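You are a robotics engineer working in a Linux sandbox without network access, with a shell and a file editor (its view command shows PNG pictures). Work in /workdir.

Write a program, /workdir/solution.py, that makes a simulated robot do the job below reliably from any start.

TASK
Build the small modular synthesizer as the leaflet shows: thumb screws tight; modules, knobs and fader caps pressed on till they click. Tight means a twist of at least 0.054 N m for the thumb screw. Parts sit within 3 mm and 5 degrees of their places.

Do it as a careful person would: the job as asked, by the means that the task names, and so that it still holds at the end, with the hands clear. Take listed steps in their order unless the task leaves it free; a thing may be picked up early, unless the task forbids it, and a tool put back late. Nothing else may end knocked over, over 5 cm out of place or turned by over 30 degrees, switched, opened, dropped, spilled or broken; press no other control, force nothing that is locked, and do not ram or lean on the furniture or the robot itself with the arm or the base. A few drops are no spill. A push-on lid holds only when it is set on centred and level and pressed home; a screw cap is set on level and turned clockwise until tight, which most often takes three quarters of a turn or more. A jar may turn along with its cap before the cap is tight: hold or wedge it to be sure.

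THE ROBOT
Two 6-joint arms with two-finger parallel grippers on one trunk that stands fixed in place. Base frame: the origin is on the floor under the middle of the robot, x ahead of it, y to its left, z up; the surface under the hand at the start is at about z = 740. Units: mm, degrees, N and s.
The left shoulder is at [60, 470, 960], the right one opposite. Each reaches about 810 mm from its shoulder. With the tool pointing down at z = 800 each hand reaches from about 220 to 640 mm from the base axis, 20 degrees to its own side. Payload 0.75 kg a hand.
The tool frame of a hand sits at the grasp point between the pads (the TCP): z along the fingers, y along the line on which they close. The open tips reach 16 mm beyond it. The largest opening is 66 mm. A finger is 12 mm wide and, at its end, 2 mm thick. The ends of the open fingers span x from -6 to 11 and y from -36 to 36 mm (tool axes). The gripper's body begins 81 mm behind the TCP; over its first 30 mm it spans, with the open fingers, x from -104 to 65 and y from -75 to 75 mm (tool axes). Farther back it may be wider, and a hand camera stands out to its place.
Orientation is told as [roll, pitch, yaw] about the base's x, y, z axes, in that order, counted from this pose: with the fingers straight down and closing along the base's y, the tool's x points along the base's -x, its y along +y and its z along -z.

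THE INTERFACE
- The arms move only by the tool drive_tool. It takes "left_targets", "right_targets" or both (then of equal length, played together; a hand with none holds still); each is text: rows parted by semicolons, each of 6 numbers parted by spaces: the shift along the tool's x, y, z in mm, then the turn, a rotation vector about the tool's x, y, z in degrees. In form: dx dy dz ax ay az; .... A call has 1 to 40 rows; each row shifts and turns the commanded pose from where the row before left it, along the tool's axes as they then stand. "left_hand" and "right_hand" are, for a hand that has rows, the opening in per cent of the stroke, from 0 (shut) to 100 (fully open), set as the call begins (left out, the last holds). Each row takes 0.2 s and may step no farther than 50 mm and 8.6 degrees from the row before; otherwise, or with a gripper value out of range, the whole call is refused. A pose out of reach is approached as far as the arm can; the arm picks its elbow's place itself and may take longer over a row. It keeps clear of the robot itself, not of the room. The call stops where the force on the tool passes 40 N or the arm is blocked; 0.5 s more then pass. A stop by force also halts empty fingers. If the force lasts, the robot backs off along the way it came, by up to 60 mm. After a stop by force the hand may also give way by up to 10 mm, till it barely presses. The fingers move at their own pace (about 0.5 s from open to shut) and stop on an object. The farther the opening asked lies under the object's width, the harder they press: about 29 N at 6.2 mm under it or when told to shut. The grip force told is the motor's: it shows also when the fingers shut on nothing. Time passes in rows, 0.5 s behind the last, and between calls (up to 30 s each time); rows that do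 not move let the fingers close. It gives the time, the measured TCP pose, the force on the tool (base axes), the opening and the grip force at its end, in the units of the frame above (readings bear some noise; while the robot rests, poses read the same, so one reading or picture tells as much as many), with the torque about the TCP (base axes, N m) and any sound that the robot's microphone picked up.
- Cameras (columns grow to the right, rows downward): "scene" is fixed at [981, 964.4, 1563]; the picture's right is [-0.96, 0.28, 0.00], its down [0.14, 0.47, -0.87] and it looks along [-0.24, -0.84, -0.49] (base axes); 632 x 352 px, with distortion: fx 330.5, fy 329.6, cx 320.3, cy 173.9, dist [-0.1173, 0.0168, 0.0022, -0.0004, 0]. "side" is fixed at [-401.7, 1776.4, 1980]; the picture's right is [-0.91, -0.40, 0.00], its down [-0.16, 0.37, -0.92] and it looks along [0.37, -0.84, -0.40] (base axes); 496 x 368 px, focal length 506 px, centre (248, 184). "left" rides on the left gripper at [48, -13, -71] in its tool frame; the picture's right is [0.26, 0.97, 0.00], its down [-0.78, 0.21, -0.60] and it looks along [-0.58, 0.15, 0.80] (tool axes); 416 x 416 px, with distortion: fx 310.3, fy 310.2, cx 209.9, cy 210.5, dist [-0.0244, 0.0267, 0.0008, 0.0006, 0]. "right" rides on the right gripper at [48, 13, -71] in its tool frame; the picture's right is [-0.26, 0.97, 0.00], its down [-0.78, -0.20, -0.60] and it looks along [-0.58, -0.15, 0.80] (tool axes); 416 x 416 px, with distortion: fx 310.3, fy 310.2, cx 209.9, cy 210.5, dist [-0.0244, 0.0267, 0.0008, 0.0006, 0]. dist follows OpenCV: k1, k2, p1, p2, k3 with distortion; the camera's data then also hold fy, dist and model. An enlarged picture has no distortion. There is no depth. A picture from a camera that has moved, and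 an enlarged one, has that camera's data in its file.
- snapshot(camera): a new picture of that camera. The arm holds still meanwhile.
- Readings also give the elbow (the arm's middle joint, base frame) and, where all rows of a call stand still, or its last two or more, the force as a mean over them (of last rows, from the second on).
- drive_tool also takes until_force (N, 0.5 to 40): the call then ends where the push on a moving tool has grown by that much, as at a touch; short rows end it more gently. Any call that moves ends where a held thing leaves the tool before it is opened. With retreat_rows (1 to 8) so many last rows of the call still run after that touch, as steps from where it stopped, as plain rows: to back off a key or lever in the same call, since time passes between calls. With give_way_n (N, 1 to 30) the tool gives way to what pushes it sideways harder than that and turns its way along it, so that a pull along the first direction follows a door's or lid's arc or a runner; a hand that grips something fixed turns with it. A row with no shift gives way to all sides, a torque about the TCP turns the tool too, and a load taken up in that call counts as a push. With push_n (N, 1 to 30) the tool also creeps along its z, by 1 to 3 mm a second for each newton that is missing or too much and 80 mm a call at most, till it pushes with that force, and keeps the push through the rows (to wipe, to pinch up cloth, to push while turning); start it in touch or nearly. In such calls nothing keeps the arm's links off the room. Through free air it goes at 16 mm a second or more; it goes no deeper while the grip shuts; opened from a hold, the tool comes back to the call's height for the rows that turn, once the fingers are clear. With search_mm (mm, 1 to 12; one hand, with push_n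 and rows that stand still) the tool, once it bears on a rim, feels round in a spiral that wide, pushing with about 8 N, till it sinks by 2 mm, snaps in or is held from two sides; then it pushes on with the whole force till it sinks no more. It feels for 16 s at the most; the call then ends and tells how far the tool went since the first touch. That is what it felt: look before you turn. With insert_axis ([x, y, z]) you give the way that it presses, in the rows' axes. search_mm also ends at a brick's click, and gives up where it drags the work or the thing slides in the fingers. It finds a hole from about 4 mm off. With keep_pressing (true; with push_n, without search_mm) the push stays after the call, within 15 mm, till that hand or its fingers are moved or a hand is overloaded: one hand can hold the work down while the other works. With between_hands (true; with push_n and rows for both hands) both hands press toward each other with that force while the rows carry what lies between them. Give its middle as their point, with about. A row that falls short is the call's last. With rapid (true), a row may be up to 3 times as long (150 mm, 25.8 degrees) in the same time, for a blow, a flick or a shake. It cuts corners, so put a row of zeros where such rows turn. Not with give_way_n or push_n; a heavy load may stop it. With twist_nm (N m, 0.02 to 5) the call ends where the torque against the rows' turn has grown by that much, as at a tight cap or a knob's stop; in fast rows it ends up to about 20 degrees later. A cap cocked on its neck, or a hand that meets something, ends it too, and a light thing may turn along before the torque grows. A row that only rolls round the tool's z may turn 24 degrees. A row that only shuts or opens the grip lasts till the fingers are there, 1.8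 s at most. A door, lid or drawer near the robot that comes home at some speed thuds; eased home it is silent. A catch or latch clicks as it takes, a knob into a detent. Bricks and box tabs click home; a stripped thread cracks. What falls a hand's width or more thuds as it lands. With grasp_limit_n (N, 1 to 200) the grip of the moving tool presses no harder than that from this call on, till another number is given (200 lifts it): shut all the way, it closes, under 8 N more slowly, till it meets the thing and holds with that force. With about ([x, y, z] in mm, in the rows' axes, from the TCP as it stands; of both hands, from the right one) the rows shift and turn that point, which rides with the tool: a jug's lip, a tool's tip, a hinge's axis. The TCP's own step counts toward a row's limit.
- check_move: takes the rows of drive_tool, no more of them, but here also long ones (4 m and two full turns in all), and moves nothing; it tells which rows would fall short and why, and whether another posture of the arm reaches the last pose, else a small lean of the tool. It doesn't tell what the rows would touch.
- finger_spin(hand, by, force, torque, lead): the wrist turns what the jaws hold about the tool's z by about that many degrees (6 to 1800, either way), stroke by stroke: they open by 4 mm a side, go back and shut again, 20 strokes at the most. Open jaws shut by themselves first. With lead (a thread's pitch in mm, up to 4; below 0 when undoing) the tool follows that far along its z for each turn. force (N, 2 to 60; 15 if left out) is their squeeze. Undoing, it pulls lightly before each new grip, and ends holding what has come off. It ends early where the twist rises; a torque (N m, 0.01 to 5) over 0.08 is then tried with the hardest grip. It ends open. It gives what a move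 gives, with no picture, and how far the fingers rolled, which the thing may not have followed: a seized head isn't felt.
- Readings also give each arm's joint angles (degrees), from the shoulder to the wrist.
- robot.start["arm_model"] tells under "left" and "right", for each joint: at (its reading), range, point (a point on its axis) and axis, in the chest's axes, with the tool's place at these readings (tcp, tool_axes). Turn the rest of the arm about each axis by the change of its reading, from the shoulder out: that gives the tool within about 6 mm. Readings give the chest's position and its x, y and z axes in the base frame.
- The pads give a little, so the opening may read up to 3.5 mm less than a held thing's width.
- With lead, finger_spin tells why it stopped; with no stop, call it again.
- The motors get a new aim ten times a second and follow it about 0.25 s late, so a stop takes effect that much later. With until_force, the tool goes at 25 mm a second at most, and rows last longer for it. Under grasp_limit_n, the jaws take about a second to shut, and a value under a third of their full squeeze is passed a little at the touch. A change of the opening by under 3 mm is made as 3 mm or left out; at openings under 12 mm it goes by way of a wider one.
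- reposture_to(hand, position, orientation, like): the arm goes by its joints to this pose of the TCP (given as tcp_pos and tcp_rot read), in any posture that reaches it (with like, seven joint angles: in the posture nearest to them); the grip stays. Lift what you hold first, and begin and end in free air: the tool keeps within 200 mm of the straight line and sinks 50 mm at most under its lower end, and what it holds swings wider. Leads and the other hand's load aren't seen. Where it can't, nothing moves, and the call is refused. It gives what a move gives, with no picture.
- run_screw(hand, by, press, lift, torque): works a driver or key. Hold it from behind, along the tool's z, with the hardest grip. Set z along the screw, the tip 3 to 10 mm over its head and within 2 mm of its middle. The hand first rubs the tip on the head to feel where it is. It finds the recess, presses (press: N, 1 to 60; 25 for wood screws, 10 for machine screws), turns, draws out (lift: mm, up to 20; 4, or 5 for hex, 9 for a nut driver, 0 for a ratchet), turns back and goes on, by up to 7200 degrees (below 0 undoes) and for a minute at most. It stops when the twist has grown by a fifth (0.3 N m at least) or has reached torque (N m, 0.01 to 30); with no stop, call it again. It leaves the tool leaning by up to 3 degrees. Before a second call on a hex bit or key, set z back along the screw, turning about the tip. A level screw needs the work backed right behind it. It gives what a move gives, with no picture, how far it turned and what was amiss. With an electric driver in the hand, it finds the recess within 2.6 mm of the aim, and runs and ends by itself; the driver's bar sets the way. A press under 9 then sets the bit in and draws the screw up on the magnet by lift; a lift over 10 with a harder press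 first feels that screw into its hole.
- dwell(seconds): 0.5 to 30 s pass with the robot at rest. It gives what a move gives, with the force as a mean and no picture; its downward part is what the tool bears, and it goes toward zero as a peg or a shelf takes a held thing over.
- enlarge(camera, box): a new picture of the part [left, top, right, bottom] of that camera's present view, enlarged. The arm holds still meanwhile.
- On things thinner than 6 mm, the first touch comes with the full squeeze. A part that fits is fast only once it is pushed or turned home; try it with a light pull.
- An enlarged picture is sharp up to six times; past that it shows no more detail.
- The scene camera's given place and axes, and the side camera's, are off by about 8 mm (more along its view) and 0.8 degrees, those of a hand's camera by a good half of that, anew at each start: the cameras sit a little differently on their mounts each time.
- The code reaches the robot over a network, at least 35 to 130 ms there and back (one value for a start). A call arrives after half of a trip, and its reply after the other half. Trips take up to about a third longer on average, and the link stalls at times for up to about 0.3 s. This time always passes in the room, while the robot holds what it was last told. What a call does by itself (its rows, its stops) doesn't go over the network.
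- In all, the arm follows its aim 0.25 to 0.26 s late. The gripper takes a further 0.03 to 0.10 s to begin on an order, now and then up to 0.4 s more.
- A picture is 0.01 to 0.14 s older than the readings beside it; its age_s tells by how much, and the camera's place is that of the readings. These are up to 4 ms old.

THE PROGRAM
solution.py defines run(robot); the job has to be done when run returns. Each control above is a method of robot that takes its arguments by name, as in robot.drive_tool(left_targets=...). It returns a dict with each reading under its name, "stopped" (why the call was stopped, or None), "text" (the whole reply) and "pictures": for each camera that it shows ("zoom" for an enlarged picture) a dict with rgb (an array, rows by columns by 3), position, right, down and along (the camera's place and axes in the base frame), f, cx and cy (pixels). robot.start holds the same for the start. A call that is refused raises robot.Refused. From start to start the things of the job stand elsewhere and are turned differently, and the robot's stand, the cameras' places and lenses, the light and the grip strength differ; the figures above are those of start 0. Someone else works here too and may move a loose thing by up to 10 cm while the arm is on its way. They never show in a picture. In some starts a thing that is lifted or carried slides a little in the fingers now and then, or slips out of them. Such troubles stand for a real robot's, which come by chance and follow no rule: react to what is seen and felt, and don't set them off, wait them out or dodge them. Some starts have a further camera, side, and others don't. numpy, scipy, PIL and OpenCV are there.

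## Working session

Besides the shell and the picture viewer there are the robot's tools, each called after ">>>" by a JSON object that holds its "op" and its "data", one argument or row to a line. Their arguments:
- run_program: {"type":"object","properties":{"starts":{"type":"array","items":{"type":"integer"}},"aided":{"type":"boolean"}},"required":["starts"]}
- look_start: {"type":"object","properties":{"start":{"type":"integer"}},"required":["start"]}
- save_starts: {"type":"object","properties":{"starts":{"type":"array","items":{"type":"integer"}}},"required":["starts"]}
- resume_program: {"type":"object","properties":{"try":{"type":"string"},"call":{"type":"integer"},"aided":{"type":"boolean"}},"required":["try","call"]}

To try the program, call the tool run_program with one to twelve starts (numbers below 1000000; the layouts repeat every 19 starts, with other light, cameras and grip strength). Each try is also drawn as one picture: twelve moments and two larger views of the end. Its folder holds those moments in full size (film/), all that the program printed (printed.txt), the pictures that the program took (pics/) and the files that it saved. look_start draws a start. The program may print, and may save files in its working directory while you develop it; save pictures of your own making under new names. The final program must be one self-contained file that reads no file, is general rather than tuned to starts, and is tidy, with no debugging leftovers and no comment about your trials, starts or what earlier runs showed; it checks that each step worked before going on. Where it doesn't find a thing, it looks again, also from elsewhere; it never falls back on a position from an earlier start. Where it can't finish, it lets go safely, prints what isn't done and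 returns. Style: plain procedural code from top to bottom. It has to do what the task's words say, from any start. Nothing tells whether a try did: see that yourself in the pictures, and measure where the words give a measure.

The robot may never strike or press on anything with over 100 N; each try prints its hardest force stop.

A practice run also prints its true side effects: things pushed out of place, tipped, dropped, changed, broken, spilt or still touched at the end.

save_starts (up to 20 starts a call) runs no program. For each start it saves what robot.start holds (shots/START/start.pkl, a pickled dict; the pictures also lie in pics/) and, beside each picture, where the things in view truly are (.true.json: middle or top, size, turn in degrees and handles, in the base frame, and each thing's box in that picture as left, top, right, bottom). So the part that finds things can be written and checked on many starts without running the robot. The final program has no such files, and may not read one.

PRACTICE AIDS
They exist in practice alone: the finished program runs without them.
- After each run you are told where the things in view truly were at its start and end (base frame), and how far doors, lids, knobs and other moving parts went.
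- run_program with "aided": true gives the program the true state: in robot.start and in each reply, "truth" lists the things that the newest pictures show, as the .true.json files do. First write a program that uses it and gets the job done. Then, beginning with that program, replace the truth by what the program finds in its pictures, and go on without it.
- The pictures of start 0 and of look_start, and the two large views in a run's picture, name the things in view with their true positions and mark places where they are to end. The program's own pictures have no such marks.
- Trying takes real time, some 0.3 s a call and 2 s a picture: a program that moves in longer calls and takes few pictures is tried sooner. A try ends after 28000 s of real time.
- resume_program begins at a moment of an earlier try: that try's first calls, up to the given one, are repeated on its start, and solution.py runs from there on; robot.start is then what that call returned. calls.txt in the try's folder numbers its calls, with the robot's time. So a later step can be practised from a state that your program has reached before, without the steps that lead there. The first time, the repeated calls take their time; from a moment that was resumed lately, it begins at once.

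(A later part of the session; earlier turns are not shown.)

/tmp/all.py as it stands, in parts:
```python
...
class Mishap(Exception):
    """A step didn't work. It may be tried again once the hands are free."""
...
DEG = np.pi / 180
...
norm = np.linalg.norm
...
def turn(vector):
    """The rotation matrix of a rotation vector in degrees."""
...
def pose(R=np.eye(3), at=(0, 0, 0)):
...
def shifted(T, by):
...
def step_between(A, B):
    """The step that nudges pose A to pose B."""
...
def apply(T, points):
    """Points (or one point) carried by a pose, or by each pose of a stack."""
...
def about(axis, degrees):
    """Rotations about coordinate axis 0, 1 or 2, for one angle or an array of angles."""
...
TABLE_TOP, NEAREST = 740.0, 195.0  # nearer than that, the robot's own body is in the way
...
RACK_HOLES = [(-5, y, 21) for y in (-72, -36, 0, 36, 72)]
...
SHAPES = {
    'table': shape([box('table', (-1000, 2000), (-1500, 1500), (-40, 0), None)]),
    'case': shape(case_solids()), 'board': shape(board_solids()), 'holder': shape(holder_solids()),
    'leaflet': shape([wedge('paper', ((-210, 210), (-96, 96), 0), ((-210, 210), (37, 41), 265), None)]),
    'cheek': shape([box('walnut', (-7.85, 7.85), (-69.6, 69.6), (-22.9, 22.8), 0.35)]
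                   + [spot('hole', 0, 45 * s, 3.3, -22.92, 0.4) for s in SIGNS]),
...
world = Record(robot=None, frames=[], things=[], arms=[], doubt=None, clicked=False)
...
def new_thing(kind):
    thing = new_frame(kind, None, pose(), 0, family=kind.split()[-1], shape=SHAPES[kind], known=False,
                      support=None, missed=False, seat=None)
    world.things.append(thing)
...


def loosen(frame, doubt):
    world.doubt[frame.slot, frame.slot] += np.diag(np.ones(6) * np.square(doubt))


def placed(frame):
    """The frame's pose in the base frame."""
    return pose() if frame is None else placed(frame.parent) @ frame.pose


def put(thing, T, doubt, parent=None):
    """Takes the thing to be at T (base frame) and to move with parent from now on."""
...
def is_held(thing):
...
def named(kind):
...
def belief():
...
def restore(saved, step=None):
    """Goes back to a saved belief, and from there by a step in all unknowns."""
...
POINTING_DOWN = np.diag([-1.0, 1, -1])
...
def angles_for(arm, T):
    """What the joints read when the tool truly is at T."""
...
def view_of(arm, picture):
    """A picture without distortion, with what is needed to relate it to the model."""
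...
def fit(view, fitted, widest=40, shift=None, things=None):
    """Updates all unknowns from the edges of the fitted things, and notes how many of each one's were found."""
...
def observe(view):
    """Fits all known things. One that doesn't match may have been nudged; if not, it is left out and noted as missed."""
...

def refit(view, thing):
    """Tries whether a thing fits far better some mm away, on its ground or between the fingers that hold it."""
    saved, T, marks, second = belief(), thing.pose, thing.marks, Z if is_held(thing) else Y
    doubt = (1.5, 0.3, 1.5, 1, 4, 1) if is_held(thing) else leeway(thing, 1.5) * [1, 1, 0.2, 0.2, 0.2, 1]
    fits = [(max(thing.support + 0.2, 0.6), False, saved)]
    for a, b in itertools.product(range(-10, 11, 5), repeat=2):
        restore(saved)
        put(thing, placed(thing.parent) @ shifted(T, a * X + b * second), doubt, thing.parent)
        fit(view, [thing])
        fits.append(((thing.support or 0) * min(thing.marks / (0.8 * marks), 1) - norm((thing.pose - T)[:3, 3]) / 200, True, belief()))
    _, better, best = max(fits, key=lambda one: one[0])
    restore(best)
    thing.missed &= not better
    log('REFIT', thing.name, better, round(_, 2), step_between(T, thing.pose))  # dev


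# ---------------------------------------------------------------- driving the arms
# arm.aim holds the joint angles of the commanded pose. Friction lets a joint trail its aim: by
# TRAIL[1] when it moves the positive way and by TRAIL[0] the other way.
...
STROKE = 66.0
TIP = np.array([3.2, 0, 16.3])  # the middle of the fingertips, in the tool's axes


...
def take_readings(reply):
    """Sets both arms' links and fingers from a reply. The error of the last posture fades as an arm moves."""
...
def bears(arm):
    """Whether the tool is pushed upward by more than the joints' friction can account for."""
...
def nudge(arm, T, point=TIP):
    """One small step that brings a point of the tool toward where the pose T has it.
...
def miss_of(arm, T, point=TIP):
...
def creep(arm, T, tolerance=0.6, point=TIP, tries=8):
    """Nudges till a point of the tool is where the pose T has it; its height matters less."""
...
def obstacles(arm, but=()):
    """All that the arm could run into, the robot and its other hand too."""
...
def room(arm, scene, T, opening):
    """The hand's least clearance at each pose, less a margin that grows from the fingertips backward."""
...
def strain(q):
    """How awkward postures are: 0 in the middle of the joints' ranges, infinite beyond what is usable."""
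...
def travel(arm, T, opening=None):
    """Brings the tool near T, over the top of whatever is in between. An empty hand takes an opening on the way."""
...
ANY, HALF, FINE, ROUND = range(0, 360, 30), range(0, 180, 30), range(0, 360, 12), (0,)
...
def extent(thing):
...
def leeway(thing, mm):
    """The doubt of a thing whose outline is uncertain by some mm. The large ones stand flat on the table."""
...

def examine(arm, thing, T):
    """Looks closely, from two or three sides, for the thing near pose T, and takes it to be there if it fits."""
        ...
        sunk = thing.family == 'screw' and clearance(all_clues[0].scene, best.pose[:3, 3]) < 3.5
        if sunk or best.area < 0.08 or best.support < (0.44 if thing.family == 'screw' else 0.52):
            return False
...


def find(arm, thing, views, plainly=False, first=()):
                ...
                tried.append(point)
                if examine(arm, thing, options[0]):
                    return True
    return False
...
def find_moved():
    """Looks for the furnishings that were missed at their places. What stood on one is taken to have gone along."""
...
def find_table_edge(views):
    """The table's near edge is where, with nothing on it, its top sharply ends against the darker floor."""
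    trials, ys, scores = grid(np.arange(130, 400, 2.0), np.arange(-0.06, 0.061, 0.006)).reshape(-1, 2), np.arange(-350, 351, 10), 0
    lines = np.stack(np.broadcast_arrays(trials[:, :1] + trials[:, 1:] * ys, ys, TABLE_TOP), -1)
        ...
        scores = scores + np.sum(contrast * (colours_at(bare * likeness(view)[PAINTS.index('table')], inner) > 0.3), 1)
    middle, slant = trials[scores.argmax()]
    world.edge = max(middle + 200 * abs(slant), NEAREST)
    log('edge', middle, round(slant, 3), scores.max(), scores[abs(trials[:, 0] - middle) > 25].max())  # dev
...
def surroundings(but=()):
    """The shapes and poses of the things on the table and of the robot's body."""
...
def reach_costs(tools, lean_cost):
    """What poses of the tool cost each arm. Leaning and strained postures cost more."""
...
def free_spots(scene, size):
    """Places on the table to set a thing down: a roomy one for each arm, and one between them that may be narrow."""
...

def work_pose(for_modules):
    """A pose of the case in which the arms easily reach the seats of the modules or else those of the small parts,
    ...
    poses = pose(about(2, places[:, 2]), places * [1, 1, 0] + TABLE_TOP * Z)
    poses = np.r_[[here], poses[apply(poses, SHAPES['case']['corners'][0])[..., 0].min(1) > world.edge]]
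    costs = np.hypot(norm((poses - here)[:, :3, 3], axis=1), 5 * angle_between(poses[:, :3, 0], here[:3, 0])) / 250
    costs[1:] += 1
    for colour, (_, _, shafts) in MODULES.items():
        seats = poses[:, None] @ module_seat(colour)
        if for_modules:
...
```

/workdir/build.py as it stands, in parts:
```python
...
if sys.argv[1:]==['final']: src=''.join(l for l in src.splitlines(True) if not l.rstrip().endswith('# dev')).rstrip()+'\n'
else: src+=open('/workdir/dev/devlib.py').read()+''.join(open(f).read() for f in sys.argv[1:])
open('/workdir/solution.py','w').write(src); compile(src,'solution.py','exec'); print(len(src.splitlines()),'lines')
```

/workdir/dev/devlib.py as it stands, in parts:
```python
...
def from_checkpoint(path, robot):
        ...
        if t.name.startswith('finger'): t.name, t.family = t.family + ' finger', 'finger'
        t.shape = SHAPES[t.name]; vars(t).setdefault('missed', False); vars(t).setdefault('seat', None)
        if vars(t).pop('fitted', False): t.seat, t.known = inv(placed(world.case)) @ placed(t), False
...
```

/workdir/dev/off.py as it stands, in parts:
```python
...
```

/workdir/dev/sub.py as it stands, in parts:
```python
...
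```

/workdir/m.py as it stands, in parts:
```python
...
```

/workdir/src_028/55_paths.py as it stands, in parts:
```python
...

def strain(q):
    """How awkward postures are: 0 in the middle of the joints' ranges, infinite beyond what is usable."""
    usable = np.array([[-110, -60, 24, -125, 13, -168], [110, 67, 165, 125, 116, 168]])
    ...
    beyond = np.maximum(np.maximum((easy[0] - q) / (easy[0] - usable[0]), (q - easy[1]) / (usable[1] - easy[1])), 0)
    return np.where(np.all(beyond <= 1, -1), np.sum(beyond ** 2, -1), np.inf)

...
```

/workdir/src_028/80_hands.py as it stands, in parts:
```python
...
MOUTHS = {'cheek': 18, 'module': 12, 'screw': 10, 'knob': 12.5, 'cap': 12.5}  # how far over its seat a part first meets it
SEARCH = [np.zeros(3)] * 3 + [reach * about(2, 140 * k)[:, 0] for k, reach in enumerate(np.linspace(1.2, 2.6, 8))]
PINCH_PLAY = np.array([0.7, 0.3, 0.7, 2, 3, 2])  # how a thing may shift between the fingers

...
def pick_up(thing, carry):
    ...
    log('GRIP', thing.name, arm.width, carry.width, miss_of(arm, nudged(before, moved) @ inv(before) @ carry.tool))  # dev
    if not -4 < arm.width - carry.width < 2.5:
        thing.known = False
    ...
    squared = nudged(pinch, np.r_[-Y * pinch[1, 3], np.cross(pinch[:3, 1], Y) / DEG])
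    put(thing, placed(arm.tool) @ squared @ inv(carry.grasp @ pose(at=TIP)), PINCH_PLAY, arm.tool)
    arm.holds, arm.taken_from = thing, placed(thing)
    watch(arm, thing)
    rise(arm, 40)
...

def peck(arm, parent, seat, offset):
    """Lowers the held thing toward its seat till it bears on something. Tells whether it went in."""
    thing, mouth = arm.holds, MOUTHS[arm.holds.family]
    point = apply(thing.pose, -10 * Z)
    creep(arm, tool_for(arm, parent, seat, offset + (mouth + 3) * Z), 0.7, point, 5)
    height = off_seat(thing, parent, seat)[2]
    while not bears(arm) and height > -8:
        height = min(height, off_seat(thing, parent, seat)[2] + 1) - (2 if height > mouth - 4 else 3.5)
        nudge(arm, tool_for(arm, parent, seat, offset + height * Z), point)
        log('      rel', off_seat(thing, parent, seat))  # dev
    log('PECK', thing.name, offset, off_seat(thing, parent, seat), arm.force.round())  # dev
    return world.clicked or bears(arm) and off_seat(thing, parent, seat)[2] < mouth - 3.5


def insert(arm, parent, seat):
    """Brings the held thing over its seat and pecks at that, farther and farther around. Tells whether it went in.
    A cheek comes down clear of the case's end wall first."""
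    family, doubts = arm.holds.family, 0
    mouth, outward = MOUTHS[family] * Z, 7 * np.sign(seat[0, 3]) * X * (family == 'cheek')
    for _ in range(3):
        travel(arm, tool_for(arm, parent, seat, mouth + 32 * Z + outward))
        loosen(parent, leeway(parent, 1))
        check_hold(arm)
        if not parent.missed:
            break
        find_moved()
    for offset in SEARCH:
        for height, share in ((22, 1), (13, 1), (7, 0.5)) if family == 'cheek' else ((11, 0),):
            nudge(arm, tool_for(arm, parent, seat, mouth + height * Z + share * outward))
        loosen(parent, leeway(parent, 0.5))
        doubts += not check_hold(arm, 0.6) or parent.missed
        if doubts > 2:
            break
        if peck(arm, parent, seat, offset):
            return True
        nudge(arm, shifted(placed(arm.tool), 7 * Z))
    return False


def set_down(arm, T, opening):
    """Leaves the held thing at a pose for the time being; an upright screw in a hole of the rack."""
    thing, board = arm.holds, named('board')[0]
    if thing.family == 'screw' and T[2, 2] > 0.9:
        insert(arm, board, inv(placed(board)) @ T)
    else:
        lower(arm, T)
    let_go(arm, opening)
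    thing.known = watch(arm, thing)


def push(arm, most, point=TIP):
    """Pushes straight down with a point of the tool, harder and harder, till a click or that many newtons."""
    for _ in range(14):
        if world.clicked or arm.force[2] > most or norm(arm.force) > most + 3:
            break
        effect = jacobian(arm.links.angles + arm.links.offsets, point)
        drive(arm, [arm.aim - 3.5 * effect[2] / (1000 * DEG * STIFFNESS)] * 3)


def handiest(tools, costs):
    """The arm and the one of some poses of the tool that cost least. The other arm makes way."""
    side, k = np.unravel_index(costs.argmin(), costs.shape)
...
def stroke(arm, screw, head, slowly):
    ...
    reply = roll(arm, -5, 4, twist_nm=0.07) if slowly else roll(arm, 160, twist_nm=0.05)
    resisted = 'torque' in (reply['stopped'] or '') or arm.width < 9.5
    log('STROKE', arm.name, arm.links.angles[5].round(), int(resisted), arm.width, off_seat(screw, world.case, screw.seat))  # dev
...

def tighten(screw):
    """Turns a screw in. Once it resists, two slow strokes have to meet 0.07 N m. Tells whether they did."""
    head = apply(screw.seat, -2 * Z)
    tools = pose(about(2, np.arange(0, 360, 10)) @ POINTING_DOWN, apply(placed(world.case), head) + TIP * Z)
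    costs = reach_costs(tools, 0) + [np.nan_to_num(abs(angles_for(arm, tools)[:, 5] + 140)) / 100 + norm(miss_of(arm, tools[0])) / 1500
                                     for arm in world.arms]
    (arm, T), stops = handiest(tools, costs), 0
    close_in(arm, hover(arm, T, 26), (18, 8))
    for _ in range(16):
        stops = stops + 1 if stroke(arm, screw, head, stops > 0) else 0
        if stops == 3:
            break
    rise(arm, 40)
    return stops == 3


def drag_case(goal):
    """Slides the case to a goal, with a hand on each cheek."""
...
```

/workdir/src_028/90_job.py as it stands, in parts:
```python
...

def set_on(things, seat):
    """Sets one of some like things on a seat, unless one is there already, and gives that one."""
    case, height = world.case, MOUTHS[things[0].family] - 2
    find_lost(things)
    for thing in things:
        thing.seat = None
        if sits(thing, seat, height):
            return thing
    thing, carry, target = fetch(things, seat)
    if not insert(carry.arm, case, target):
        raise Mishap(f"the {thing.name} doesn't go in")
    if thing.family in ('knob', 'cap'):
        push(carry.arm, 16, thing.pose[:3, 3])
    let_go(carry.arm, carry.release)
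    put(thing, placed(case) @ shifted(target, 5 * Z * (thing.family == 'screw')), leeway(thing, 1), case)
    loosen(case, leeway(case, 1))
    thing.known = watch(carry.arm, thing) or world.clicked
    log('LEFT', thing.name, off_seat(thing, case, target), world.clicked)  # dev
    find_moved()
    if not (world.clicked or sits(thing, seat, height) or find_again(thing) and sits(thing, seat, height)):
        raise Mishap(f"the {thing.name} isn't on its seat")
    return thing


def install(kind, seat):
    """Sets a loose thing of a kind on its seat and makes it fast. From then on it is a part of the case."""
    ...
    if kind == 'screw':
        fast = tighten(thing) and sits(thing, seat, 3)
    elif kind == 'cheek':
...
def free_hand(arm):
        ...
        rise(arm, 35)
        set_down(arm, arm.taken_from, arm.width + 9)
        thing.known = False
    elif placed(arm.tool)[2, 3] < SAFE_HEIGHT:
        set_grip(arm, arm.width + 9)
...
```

View /tmp/a.jpg

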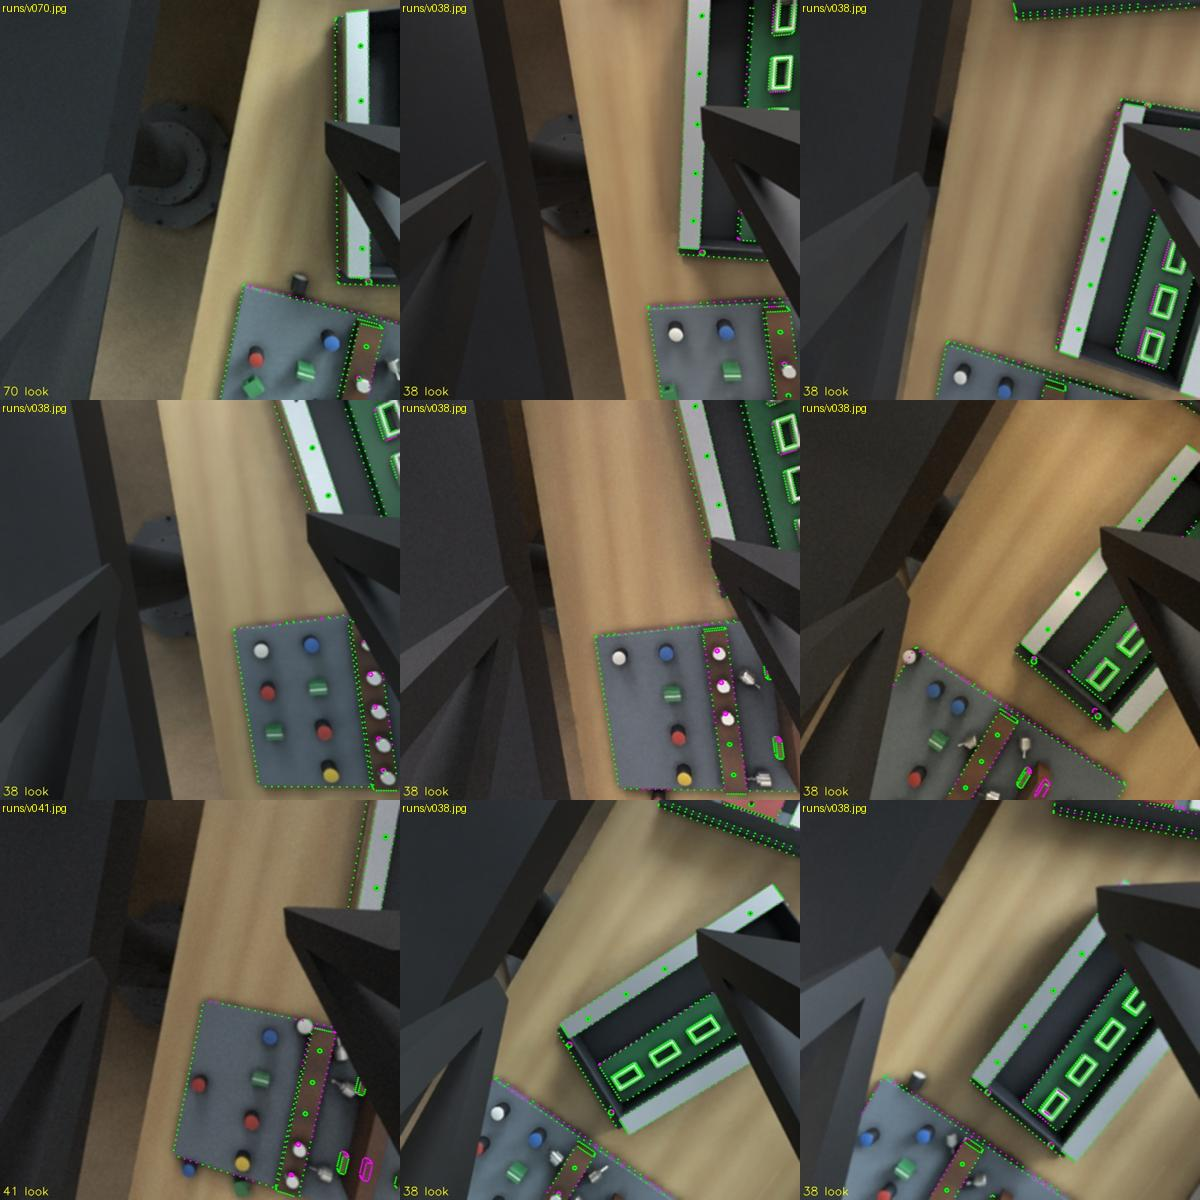

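```bash
cd /workdir
sed -n 1,24p src/65_survey.py; fs=""; for s in 39 41 42 43 44 46 47 52 74; do for n in $(grep -a -B3 ' edge ' runs/028_start$s/log.txt | grep -a view | awk '{printf "%03d\n",$3}' | tail -1); do fs="$fs runs/028_start$s/v$n.jpg"; done; done; python3 m.py /tmp/a.jpg 3 400 $fs
```

```text
# ---------------------------------------------------------------- looking round the table

OVERVIEW = 380.0  # distance of the camera for a wide view


def slanted(bearing, lean=30):
    return about(2, bearing) @ about(1, lean) @ Z


def look(arm, point, distance=OVERVIEW, direction=Z, size=None):
    """Aims the camera, takes a picture and updates the model from it."""
    park(other_arm(arm))
    aim_camera(arm, point, distance, direction)
    view = picture(arm) if size is None else picture(arm, point, size)
    observe(view)
    log_view(view, 'look')  # dev
    return frozen(view)


def table_spots(arm):
    """Points whose wide views cover an arm's half of the table."""
    return [np.array([x, y * arm.out, TABLE_TOP]) for x, y in ((450, 250), (320, 330), (570, 330), (320, 120), (520, 60), (430, 470))]
```

View /tmp/a.jpg

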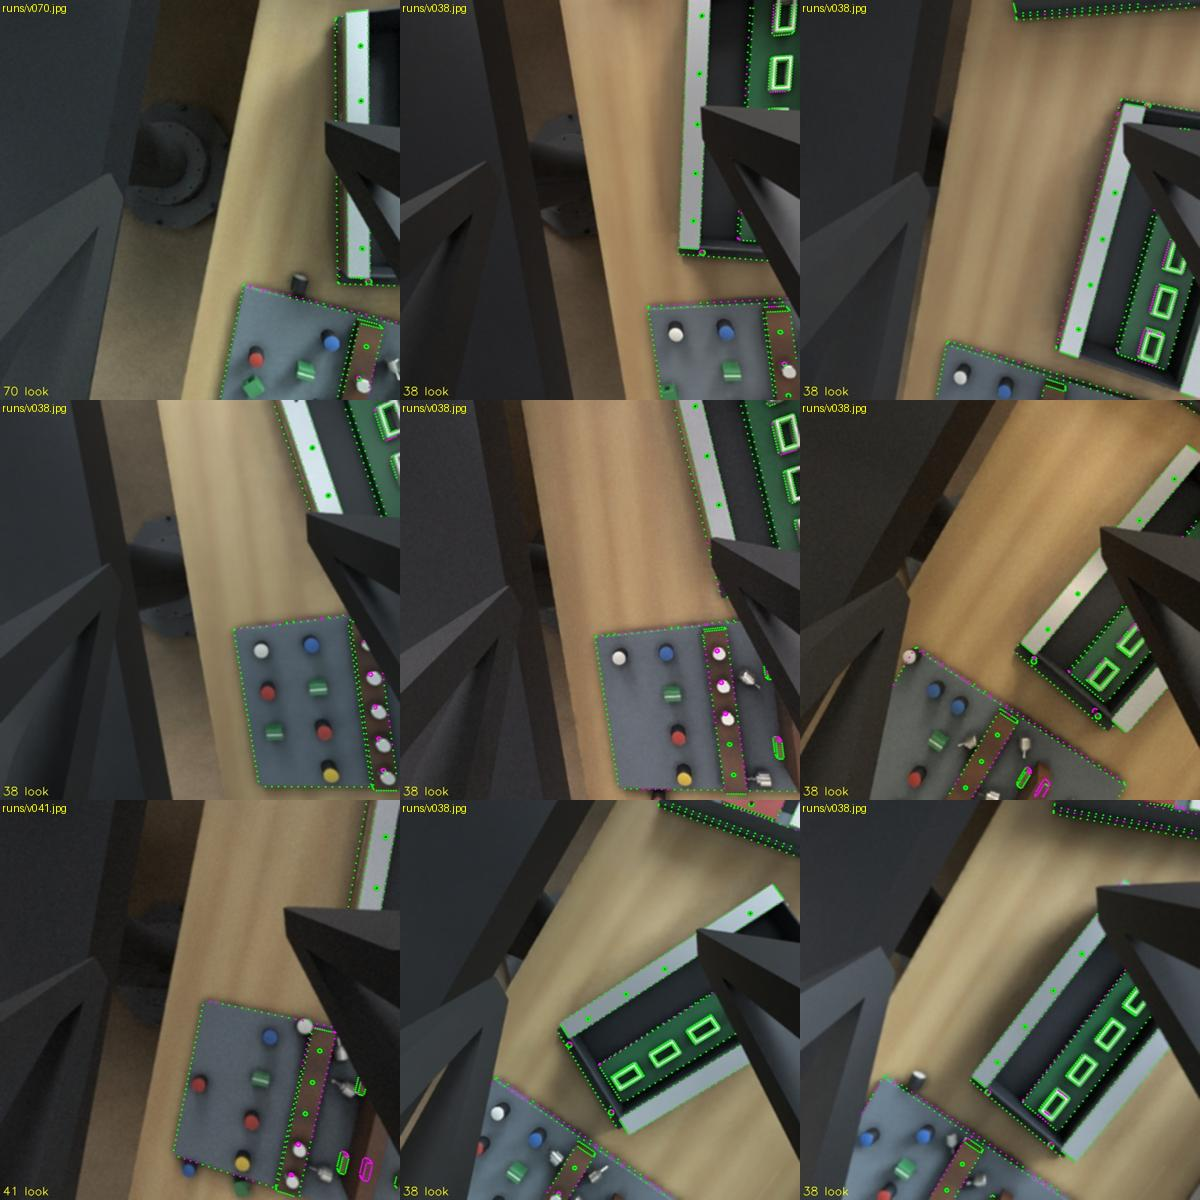

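```bash
cd /workdir && cat > /tmp/e.py <<'E'
exec(open('dev/sub.py').read())
redef('30','loosen','''
def loosen(frame, doubt):
    """Adds to the doubt of a frame's shift and turn. A held thing turns about the fingers' pads."""
    spread = np.eye(6)
    if any(frame is arm.holds for arm in world.arms):
        spread[:3, 3:] = np.cross(np.eye(3), frame.pose[:3, 3] - PADS).T * DEG
    world.doubt[frame.slot, frame.slot] += spread * np.square(doubt) @ spread.T
''')
sub('30',"support=None, missed=False, seat=None)","support=None, missed=False, seat=None, turns=0)")
sub('50',"TIP = np.array([3.2, 0, 16.3])  # the middle of the fingertips, in the tool's axes","TIP = np.array([3.2, 0, 16.3])  # the middle of the fingertips, in the tool's axes\nPADS = TIP - 4 * Z")
redef('40','refit','''
def refit(view, thing):
    """Tries whether a thing fits far better some mm away on its ground, or slid or swung between the fingers that hold it."""
    saved, T, marks, held = belief(), thing.pose, thing.marks, is_held(thing)
    doubt = (1.5, 0.3, 1.5, 1, 6, 1) if held else leeway(thing, 1.5) * [1, 1, 0.2, 0.2, 0.2, 1]
    starts = [shifted(T, a * X + b * (Z if held else Y)) for a, b in itertools.product(range(-10, 11, 5), repeat=2)]
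    starts += [pose(about(1, swing), PADS) @ shifted(T, -PADS) for swing in (-50, -35, -20, 20, 35, 50) if held]
    fits = [(max(thing.support + 0.2, 0.6), False, saved)]
    for start in starts:
        restore(saved)
        put(thing, placed(thing.parent) @ start, doubt, thing.parent)
        fit(view, [thing])
        fits.append(((thing.support or 0) * min(thing.marks / (0.8 * marks), 1) - norm((thing.pose - T)[:3, 3]) / 200, True, belief()))
    _, better, best = max(fits, key=lambda one: one[0])
    restore(best)
    thing.missed &= not better
    log('REFIT', thing.name, better, round(_, 2), step_between(T, thing.pose))  # dev
''')
sub('65','''ends against the darker floor."""''','''ends against the darker floor.
    The robot's own beam makes such a line too, but a nearer one."""''')
sub('65',"    middle, slant = trials[scores.argmax()]\n","    farthest = trials[scores >= 0.55 * scores.max(), 0].max()\n    middle, slant = trials[np.argmax(scores * (trials[:, 0] > farthest - 15))]\n")
sub('65',"def examine(arm, thing, T):","def examine(arm, thing, T, plainly=False):")
sub('65',"(0.44 if thing.family == 'screw' else 0.52)","(0.58 if plainly else 0.45 if thing.family == 'screw' else 0.52)")
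sub('65',"examine(arm, thing, options[0]):\n                    return True","examine(arm, thing, options[0], plainly):\n                    return True")
sub('75',"""    poses = np.r_[[here], poses[apply(poses, SHAPES['case']['corners'][0])[..., 0].min(1) > world.edge]]
""","""    poses = np.r_[[here], poses[margin_of(poses) > 0]]
""")
sub('75',"    costs[1:] += 1\n","    costs[1:] += 1\n    costs += np.clip(1 - margin_of(poses) / 50, 0, 1) * (0.5 if for_modules else 2)\n")
sub('75',"def work_pose(",'''def margin_of(poses):
    """How much table is left in front of the case, for a small part to fall on."""
    return apply(poses, SHAPES['case']['corners'][0])[..., 0].min(-1) - world.edge


def work_pose(''')
E
python3 /tmp/e.py && cat > /tmp/q.py <<'E'
exec(open('/workdir/dev/off.py').read())
ims=[]
for old,n,new,w in (('028_start39',1000,'029_start39','/tmp/w39.pkl'),):
    from_checkpoint(w,None); arm=world.right; th=arm.holds
    for c,kw,r in load_calls('runs/'+new)[1]:
        if c!='enlarge': take_readings(r); continue
        v=view_of(arm,decoded(r['pictures']['zoom'])); loosen(th,PINCH_PLAY); observe(v); print(th.support)
        if th.support<.66: refit(v,th)
        fit(v,[th]); ims.append(draw(v,'%.2f'%arm.holds.support))
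        print(where(arm.holds),th.pose[:3,3]-TIP,th.pose[:3,2])
sheet(ims,'/tmp/a.jpg',2)
E
python3 /tmp/q.py
```

```text
0.4073854019050225
screw [311.8  72.1 799.5] yaw -166.0 tilt 30.7 [ 4.73 -0.4  -4.14] [ 0.66 -0.   -0.75]
0.9856304539013555
screw [310.6  68.1 800. ] yaw -166.6 tilt 31.2 [ 5.04 -0.49 -4.51] [ 0.66  0.   -0.75]
```

```bash
cd /workdir && cat > /tmp/e.py <<'E'
exec(open('dev/sub.py').read())
sub('80',"PINCH_PLAY = np.array([0.7, 0.3, 0.7, 2, 3, 2])","PINCH_PLAY = np.array([0.6, 0.25, 0.6, 1.5, 3, 1.5])")
sub('80',"reach * about(2, 140 * k)[:, 0] for k,","reach * about(2, 140 * k)[:, 0] * [1.7, 0.7, 0] for k,")
sub('80',"if not -4 < arm.width - carry.width < 2.5:","if not -4 < arm.width - carry.width < (2.5 if extent(thing) > 30 else 0.7):")
sub('80',"""    put(thing, placed(arm.tool) @ squared @ inv(carry.grasp @ pose(at=TIP)), PINCH_PLAY, arm.tool)
    arm.holds, arm.taken_from = thing, placed(thing)
""","""    arm.holds, thing.lay, thing.seat, thing.turns = thing, placed(thing), None, 0
    put(thing, placed(arm.tool) @ squared @ inv(carry.grasp @ pose(at=TIP)), PINCH_PLAY, arm.tool)
""")
redef('80','peck','''
def peck(arm, parent, seat, offset):
    """Lowers the held thing toward its seat till it bears on something. Tells whether it is felt and seen to have gone in."""
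    thing, mouth = arm.holds, MOUTHS[arm.holds.family]
    point, inside = apply(thing.pose, -10 * Z), 9 if thing.family == 'cheek' else mouth - 3.7
    creep(arm, tool_for(arm, parent, seat, offset + (mouth + 3) * Z), 0.7, point, 5)
    height = off_seat(thing, parent, seat)[2]
    while not bears(arm) and height > -8:
        height = min(height, off_seat(thing, parent, seat)[2] + 1) - (2 if height > mouth - 4 else 3.5)
        nudge(arm, tool_for(arm, parent, seat, offset + height * Z), point)
        log('      rel', off_seat(thing, parent, seat))  # dev
    log('PECK', thing.name, offset, off_seat(thing, parent, seat), arm.force.round())  # dev
    if world.clicked or not -6.5 < off_seat(thing, parent, seat)[2] < inside:
        return world.clicked
    return check_hold(arm) and off_seat(thing, parent, seat)[2] < inside + 1 and angle_between(placed(thing)[:3, 2], Z) < 14
''')
redef('80','insert','''
def insert(arm, parent, seat):
    """Brings the held thing over its seat and pecks at that, farther and farther around, and most of all along the
    fingers' faces, where the camera judges worst. Tells whether it went in. A cheek comes down clear of the case first."""
    family, doubts = arm.holds.family, 0
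    mouth, outward = MOUTHS[family] * Z, 7 * np.sign(seat[0, 3]) * X * (family == 'cheek')
    for _ in range(3):
        travel(arm, tool_for(arm, parent, seat, mouth + 32 * Z + outward))
        loosen(parent, leeway(parent, 1))
        check_hold(arm)
        if not parent.missed:
            break
        find_moved()
    facing = about(2, heading((inv(placed(parent)) @ placed(arm.tool))[:3, 1]) + 90)
    for offset in SEARCH:
        T = tool_for(arm, parent, seat, mouth / 2)
        if strain(angles_for(arm, T), 1.5) == np.inf or room(arm, obstacles(arm), T, arm.width) < -4:
            break
        for height, share in ((22, 1), (13, 1), (7, 0.5)) if family == 'cheek' else ((11, 0),):
            nudge(arm, tool_for(arm, parent, seat, mouth + height * Z + share * outward))
        loosen(parent, leeway(parent, 0.5))
        doubts += not check_hold(arm, 0.6) or parent.missed
        if doubts > 2:
            break
        if angle_between(placed(arm.holds)[:3, 2], Z) < 12 and peck(arm, parent, seat, facing @ offset):
            return True
        nudge(arm, shifted(placed(arm.tool), 7 * Z))
    return False
''')
redef('80','set_down','''
def set_down(arm, T, opening):
    """Leaves the held thing at a pose for the time being; a screw may go into a hole of the rack."""
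    thing, board = arm.holds, named('board')[0]
    if cdist([T[:3, 3]], apply(placed(board), RACK_HOLES)).min() > 15:
        lower(arm, T)
    elif not insert(arm, board, inv(placed(board)) @ T):
        raise Mishap("the screw doesn't go into the rack")
    let_go(arm, opening)
    thing.known = watch(arm, thing)


def lay_aside(arm):
    """Lays the held thing on a free part of the table: the way up that it lay, or else as it hangs from the upright hand."""
    thing, side = arm.holds, world.arms.index(arm)
    spot = free_spots(scenery(surroundings([world.table])), extent(thing))[side]
    poses = pose(about(2, ANY)[:, None] @ np.array([thing.lay[:3, :3], POINTING_DOWN @ thing.pose[:3, :3]]), spot)
    poses[..., 2, 3] += TABLE_TOP - apply(poses, thing.shape['corners'].reshape(-1, 3))[..., 2].min(-1)
    costs = reach_costs(poses @ inv(thing.pose), 2)[side] + [0, 1.3]
    set_down(arm, poses.reshape(-1, 4, 4)[costs.argmin()], arm.width + 13)
    thing.known = False
''')
sub('55','''def strain(q):
    """How awkward postures are: 0 in the middle of the joints' ranges, infinite beyond what is usable."""''','''def strain(q, limit=1.0):
    """How awkward postures are: 0 in the middle of the joints' ranges, infinite beyond what is usable."""''')
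sub('55',"np.all(beyond <= 1, -1)","np.all(beyond <= limit, -1)")
sub('80',"""    resisted = 'torque' in""","""    screw.turns += (arm.links.angles[5] + 160) / 360
    resisted = 'torque' in""")
redef('80','tighten','''
def tighten(screw):
    """Turns a screw in. Once it resists, two slow strokes have to meet 0.07 N m. Tells whether they did with the screw down,
    which is felt if it has made too few turns for that."""
    head = apply(screw.seat, -2 * Z)
    tools = pose(about(2, np.arange(0, 360, 10)) @ POINTING_DOWN, apply(placed(world.case), head) + TIP * Z)
    costs = reach_costs(tools, 0) + [np.nan_to_num(abs(angles_for(arm, tools)[:, 5] + 140)) / 100 + norm(miss_of(arm, tools[0])) / 1500
                                     for arm in world.arms]
    (arm, T), stops = handiest(tools, costs), 0
    close_in(arm, hover(arm, T, 26), (18, 8))
    for _ in range(16):
        stops = stops + 1 if stroke(arm, screw, head, stops > 0) else stops * (screw.turns > 5.5)
        if stops == 3:
            break
    rise(arm, 40)
    return stops == 3 and (screw.turns > 5.5 or press(apply(screw.seat, 5.5 * Z), 8) < 2)
''')
redef('90','set_on','''
def set_on(things, seat):
    """Sets one of some like things on a seat and gives that one. One that was set there before is taken to be there
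    still unless it is seen elsewhere: making it fast will tell."""
    case, height = world.case, MOUTHS[things[0].family] - 2
    find_lost(things)
    for thing in things:
        if sits(thing, seat, height) or thing.seat is seat and (not thing.known or thing.turns > 1 > norm(off_seat(thing, case, seat)[:2]) / 8):
            return thing
        thing.seat = None
    thing, carry, target = fetch(things, seat)
    if not insert(carry.arm, case, target):
        raise Mishap(f"the {thing.name} doesn't go in")
    if thing.family in ('knob', 'cap'):
        push(carry.arm, 16, thing.pose[:3, 3])
    let_go(carry.arm, carry.release)
    put(thing, placed(case) @ shifted(target, 4.5 * Z * (thing.family == 'screw')), leeway(thing, 1), case)
    loosen(case, leeway(case, 1))
    thing.seat, thing.known = seat, watch(carry.arm, thing)
    log('LEFT', thing.name, off_seat(thing, case, target), world.clicked)  # dev
    find_moved()
    if not (world.clicked or sits(thing, seat, height)) and examine(carry.arm, thing, placed(thing)) and not sits(thing, seat, height):
        raise Mishap(f"the {thing.name} isn't on its seat")
    return thing
''')
sub('90',"fast = tighten(thing) and sits(thing, seat, 3)","fast = tighten(thing)")
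sub('90',"""        set_down(arm, arm.taken_from, arm.width + 9)
        thing.known = False
""","""        lay_aside(arm)
""")
sub('dev/devlib.py',"vars(t).setdefault('missed', False);","vars(t).setdefault('missed', False); vars(t).setdefault('turns', 0);")
E
python3 /tmp/e.py && python3 build.py dev/full.py && python3 dev/lint.py; grep -n 'class Record\|^Record\|Record =' src/*.py; sed -n '/^def pose/,/^def step_between/p' src/10_geometry.py; dev/seg 028_start52 0 9999 | grep -a -n -E 'MISHAP|drag|work pose|FOUND' | cut -c1-170
```

```text
2172 lines
unused local recorded_views start
unused top {'time', 'colour_stats', 'resume', 'wire', 'true_pose', 'recorded_views', 'sheet', 'show_stats'}
longest 383
def pose(R=np.eye(3), at=(0, 0, 0)):
    T = np.zeros(np.broadcast_shapes(np.shape(R)[:-2], np.shape(at)[:-1]) + (4, 4))
    T[..., :3, :3], T[..., :3, 3], T[..., 3, 3] = R, at, 1
    return T


def shifted(T, by):
    return pose(at=by) @ T


def nudged(T, step):
    """T shifted by step[:3] and turned about its own origin by step[3:]."""
    return pose(turn(step[3:]) @ T[:3, :3], T[:3, 3] + step[:3])


def step_between(A, B):
146: 351.3 MISHAP the cheek slipped out of the fingers
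181: 401.2 work pose 3.613324685383426 1.4946865822406705 [266. 10. 740.] -90.0
186: 429.0 drag [array([-9.36, -2.13, 0.71]), array([-9.68, -1.12, 0.48])] [9. 8.6 3.4]
187: 430.5 drag [array([-2.58, -0.91, 1.14]), array([-5.97, 1.29, 1.15])] [10.5 8.6 0.5]
188: 432.1 drag [array([-2.1 , -0.15, 1.09]), array([-2.71, 0.83, 1.42])] [8.4 8.4 0.2]
189: 433.7 drag [array([-2.19, -0.76, 1.42]), array([-3.23, 0.06, 1.63])] [ 8.4 5.8 -2. ]
190: 435.2 drag [array([ 1.21, -1.11, 1.41]), array([-0.25, -0.19, 1.91])] [ 5.3 4.5 -5.5]
191: 436.8 drag [array([-3.23, -0.06, -0.01]), array([-2.39, 0.98, 2.07])] [ 8.7 10. -4.7]
192: 438.4 drag [array([-2.77, -0.23, -0.03]), array([-2.01, 0.98, 1.8 ])] [ 2.9 1.6 -3.5]
329: 680.2 MISHAP the white module isn't on its seat
357: 724.3 work pose 2.278120549248191 1.5420078895617064 [322. -35. 740.] -66.0
362: 746.2 drag [array([-2.51, -6.12, 0.25]), array([ 8.71, -7.36, -5.64])] [-8. -5. 1.9]
363: 747.8 drag [array([-1.52, -1.82, 0.64]), array([ 3.77, -2.97, -3.39])] [-8.1 -3.3 2.7]
364: 749.4 drag [array([-1.6 , -1.37, 0.21]), array([ 1.36, -2.37, -0.04])] [-8.4 -3.1 3. ]
365: 751.0 drag [array([-2.27, -2.88, 0.58]), array([ 5.08, -2.04, 0.62])] [-9.5 -4.4 1.5]
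366: 752.6 drag [array([-2.26, -2.83, 0.98]), array([ 4.83, -1.99, 0.69])] [-10.3 -3.1 3.2]
698:1574.0 MISHAP stopped in row 3 (right hand): the held thing left the tool; the commanded pose is now the measured one
789:1783.0 work pose 0.0005245753269946117 0.0005245753269946117 [296.38 -59.41 738.44] -63.567567266708366
1010:2109.2 MISHAP stopped in row 3 (left hand): the force on the tool passed its limit at 40 N (the readings are from after the stop) (hand on the other a
1015:2133.2 drag [array([10.29, 4.28, 0.03]), array([-0.7 , -2.21, 0.68])] [6.9 8. 3.8]
1016:2134.7 drag [array([11.96, 4.34, -0.16]), array([-1.76, -0.89, 0.78])] [7.5 8.2 1.7]
1017:2136.3 drag [array([ 1.93, 4.28, -0. ]), array([-1.88, 1.78, 1.14])] [8.2 6.7 3.9]
1018:2138.1 drag [array([ 7.34, 5.55, -0.18]), array([-1.39, 5. , 0.99])] [-3.1 -5. -0.8]
1019:2139.6 drag [array([ 5.56, 4.52, -0.1 ]), array([-1.17, 4.52, 0.48])] [-4.8 -8.3 1. ]
1020:2141.2 drag [array([7.67, 3.74, 0.37]), array([-2.68, 5.96, 1.39])] [ -4.3 -10.4 5. ]
1021:2142.8 drag [array([5.55, 4.02, 0.4 ]), array([-2.17, 4.82, 1.1 ])] [-3.4 -9.2 2. ]
```

```bash
cd /workdir && dev/seg 028_start52 2098 2124 XXX 330 | sed -E 's/lag \[[^]]*\]//'; dev/seg 028_start52 322 356 XXX 200 | sed -E 's/lag \[[^]]*\]//' | grep -v view;  dev/seg 028_start52 660 690 ' \. [lr] |rel ' 160
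```

```text
2098.6 . r 2 [ 309.1 -113.5 794.5]  F [-4. -4. 13.] w 17.5 33.2
2098.6 rel [-0.26 0.38 0.9 -0.44 0.51 0.18]
2098.6 PECK cap [0. 0. 0.] [-0.26 0.38 0.9 -0.44 0.51 0.18] [-4. -4. 13.]
2099.8 . r 3 [ 308.8 -113.5 793.3]  F [-6. -8. 18.] w 17.5 33.0 heard: snap
2100.7 . r 2 [ 308.8 -113.6 793.5]  F [-5. -8. 5.] w 17.5 33.3
2101.9 . r 2 [ 309. -113.3 793.1]  F [-5. -7. 3.] w 31.5 0.0
2103.4 . r 5 [ 310.2 -113. 837.8]  F [ 1. 1. -6.] w 31.5 0.1
2103.4 view 329 watch 1_finger:0.50 -1_finger:0.00 1_finger:0.72 case:0.85 cap:0.94
2103.4 cap [ 308.9 -113.9 795.8] yaw 115.8 tilt 2.8 in tool [-4.67 3.19 41.64] [ 0.07 -0.05 -1. ]
2103.4 LEFT cap [-0.02 -0.05 -0.43 -0.81 -2.77 -0.84] True
2103.4 CHECKPOINT s20 call 1602
2107.9 . l 18 [238. 54.2 854.8]  F [-0. 1. 33.] w 27.0 0.0
2107.9 view 330 watch 1_finger:0.50 -1_finger:0.00 1_finger:0.72 case:0.82 holder:1.00
2107.9 case [298.4 -59.6 739.9] yaw -63.7 tilt 0.1 in tool [ -3.85 -118.11 125.45] [-0. -0.09 -1. ]
2109.2 . l 5 [237.6 55.6 842.2]  F [ 1. -3. -2.] w 27.0 0.3 stopped in row 3 (left hand): the force on the tool passed its limit at 40 N (the readings are from after the stop) (hand on the other arm); the commanded pose is now the measured one
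2109.2 MISHAP stopped in row 3 (left hand): the force on the tool passed its limit at 40 N (the readings are from after the stop) (hand on the other arm); the commanded pose is now the measured one
2109.9 . l 1 [237.6 55.6 842.2]  F [ 1. -4. -2.] w 27.0 0.1
2110.9 . l 2 [237.8 55.6 842.4]  F [ 2. -3. -2.] w 36.0 0.0
2112.8 . l 7 [238.1 53.8 899.3]  F [-0. -1. -6.] w 36.0 0.1
2113.7 . r 1 [ 311.8 -151.3 807.5]  F [-2. -4. 2.] w 31.5 0.0
2115.1 . r 2 [ 311.5 -151.7 807.1]  F [-0. -1. 0.] w 40.5 0.0
2116.8 . r 6 [ 311.7 -167.9 842.8]  F [ 1. 1. -6.] w 40.5 0.0
2118.2 . l 3 [238.1 66.9 833.9]  F [ 0. -2. 3.] w 27.0 0.1
2118.2 view 331 watch 1_finger:0.50 -1_finger:0.00 1_finger:0.72 case:0.83 holder:0.99
2118.2 case [298.7 -59.8 739.9] yaw -63.7 tilt 0.1 in tool [ 1.38 -139.45 95.31] [ 0. -0.01 -1. ]
2119.5 . l 3 [235.8 68.5 807.8]  F [-2. 3. 3.] w 27.0 0.0
2120.5 . l 2 [235.3 66.5 798. ]  F [-2. 5. 2.] w 27.0 0.2
2121.4 . l 2 [238. 63.7 791.9]  F [ 1. -3. 2.] w 27.0 0.1
2122.4 . l 2 [235.5 66.4 788.7]  F [-1. 3. 2.] w 27.0 0.1
2123.6 . l 2 [235.5 66.4 788.6]  F [ 0. -0. 4.] w 15.0 33.7
 325.4 . r 16 [250.8 2.6 800.6]  F [0. 0. 1.] w 15.1 33.1
 325.4 cheek [250.3 1.9 785.1] yaw 0.6 tilt 2.4 in tool [ 0.31 0.02 15.17] [ 0.02 -0.01 -1. ]
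 326.5 . r 2 [251.2 -1. 788.5]  F [2. 3. 2.] w 15.1 33.0
 327.7 . r 3 [250.5 -2.8 778.7]  F [0. 1. 4.] w 15.1 33.0
 328.6 . r 2 [250.4 -1.5 777.5]  F [1. 2. 8.] w 15.0 32.9
 328.6 LAID [ 0.28 -1.94 -0.66 0.47 1.17 -0.28]
 329.6 . r 2 [250.5 -1.5 777.6]  F [ 5. 10. 6.] w 15.0 33.0
 331.0 . r 2 [250.8 -0.8 777.1]  F [3. 7. 1.] w 29.1 0.1
 332.8 . r 6 [248.6 -3.8 819.2]  F [ 2. 2. -5.] w 29.1 0.0
 332.8 cheek [250.9 -1.8 761.7] yaw -0.2 tilt 1.3 in tool [-2.8 -2.77 57.84] [ 0.02 -0.01 -1. ]
 332.8 plan cheek [250.9 -1.8 763.7] yaw -0.2 tilt 1.3 cost 0.1 checks 6 l [251. -2. 764.] lean 1/-1 op 13 > l [458. 111. 771.] lean 0/-0 op 13
 337.5 . r 16 [ 324.7 -451.7 956. ]  F [8. 1. 0.] w 66.0 0.1
 341.2 . l 16 [248.7 3.9 811. ]  F [-6. 11. 1.] w 29.1 0.0
 341.2 cheek [250.8 -2.4 763.4] yaw -180.0 tilt 1.3 in tool [-7.85 3.37 47.38] [ 0.03 -0. -1. ]
 342.4 . l 2 [252.9 -4.1 810.1]  F [ 1. -2. 3.] w 29.1 0.2
 343.5 . l 3 [251. -0.1 789. ]  F [-3. 6. 3.] w 29.1 0.0
 344.5 . l 2 [251. -1.7 787.5]  F [-3. 6. 2.] w 29.1 0.1
 345.5 . l 2 [251.4 -4.9 779.9]  F [ 2. -5. 2.] w 29.1 0.2
 346.6 . l 2 [251.7 -3.4 778.3]  F [ 2. -4. 2.] w 29.1 0.0
 347.8 . l 2 [250.9 -2.7 777.6]  F [ 0. -1. 2.] w 15.0 32.1
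 347.8 GRIP cheek 15.0 16 [0.17 0.25 0.76]
 347.8 cheek [250.8 -2.4 763. ] yaw 179.9 tilt 1.9 in tool [ 0.28 0.03 14.6 ] [ 0. 0.02 -1. ]
 349.6 . l 5 [248.8 -1.1 814.2]  F [ 1. -2. -7.] w 15.0 33.5
 351.3 . l 11 [286. 9.7 874.4]  F [-4. 8. -0.] w 0.0 25.5 stopped in row 4 (left hand): the held thing left the tool; the commanded pose is now the measured on
 351.3 MISHAP the cheek slipped out of the fingers
 352.1 . l 1 [286. 9.6 874.6]  F [-4. 7. -1.] w 0.0 25.5
 352.9 . r 1 [ 322.4 -452. 955. ]  F [0. 0. 3.] w 66.0 0.1
 352.9 STEP 1 cheek
 354.4 . l 5 [ 219.1 44.4 1019.9]  F [ 1. -1. -5.] w 66.0 0.1
 666.0 PECK white module [0. 0. 0.] [ 2.3 1.85 6.37 -0.53 0.22 0.16] [ 7. -14. 9.]
 670.0 REFIT white module False 0.81 [0. 0. 0. 0. 0. 0.]
 670.0 view 146 watch 1_finger:0.50 -1_finger:0.00 1_finger:0.72 case:0.80 white_module:0.31
 670.0 white module [267.7 -90.4 787.4] yaw -89.0 tilt 0.5 in tool [-12.6 56.26 50.65] [ 0.19 0.01 -0.98]
 670.0 LEFT white module [-2.56 -1.7 0.79 0.14 0.51 1.13] False
 677.2 view 147 look 1_finger:0.50 -1_finger:0.00 1_finger:0.72 case:0.73 blue_knob:1.00
 680.2 view 148 look 1_finger:0.50 -1_finger:0.00 1_finger:0.72 case:0.72 board:0.75 blue_knob:1.00
 680.2 fits white module s0.85 a0.71 [268. -91. 793.] tilt 11 hz 98 hx -90 | s0.24 a0.54 [278. -85. 774.] tilt 0 hz 20 hx -82
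 680.2 MISHAP the white module isn't on its seat
 684.4 STEP 6 white module
 684.4 plan white module [268.4 -91.4 792.6] yaw -89.5 tilt 10.8 cost 0.1 checks 2 r [268. -91. 793.] lean 11/-1 op 13 > r [270. -93. 786.] lean 0/-0 op 13
 687.0 view 150 watch 1_finger:0.50 -1_finger:0.00 1_finger:0.72 case:0.90 white_module:0.93 holder:0.93
 687.0 white module [269.3 -91.7 792.1] yaw -89.4 tilt 11.4 in tool [-4.24 56.02 53.31] [-0.01 -0. -1. ]
```

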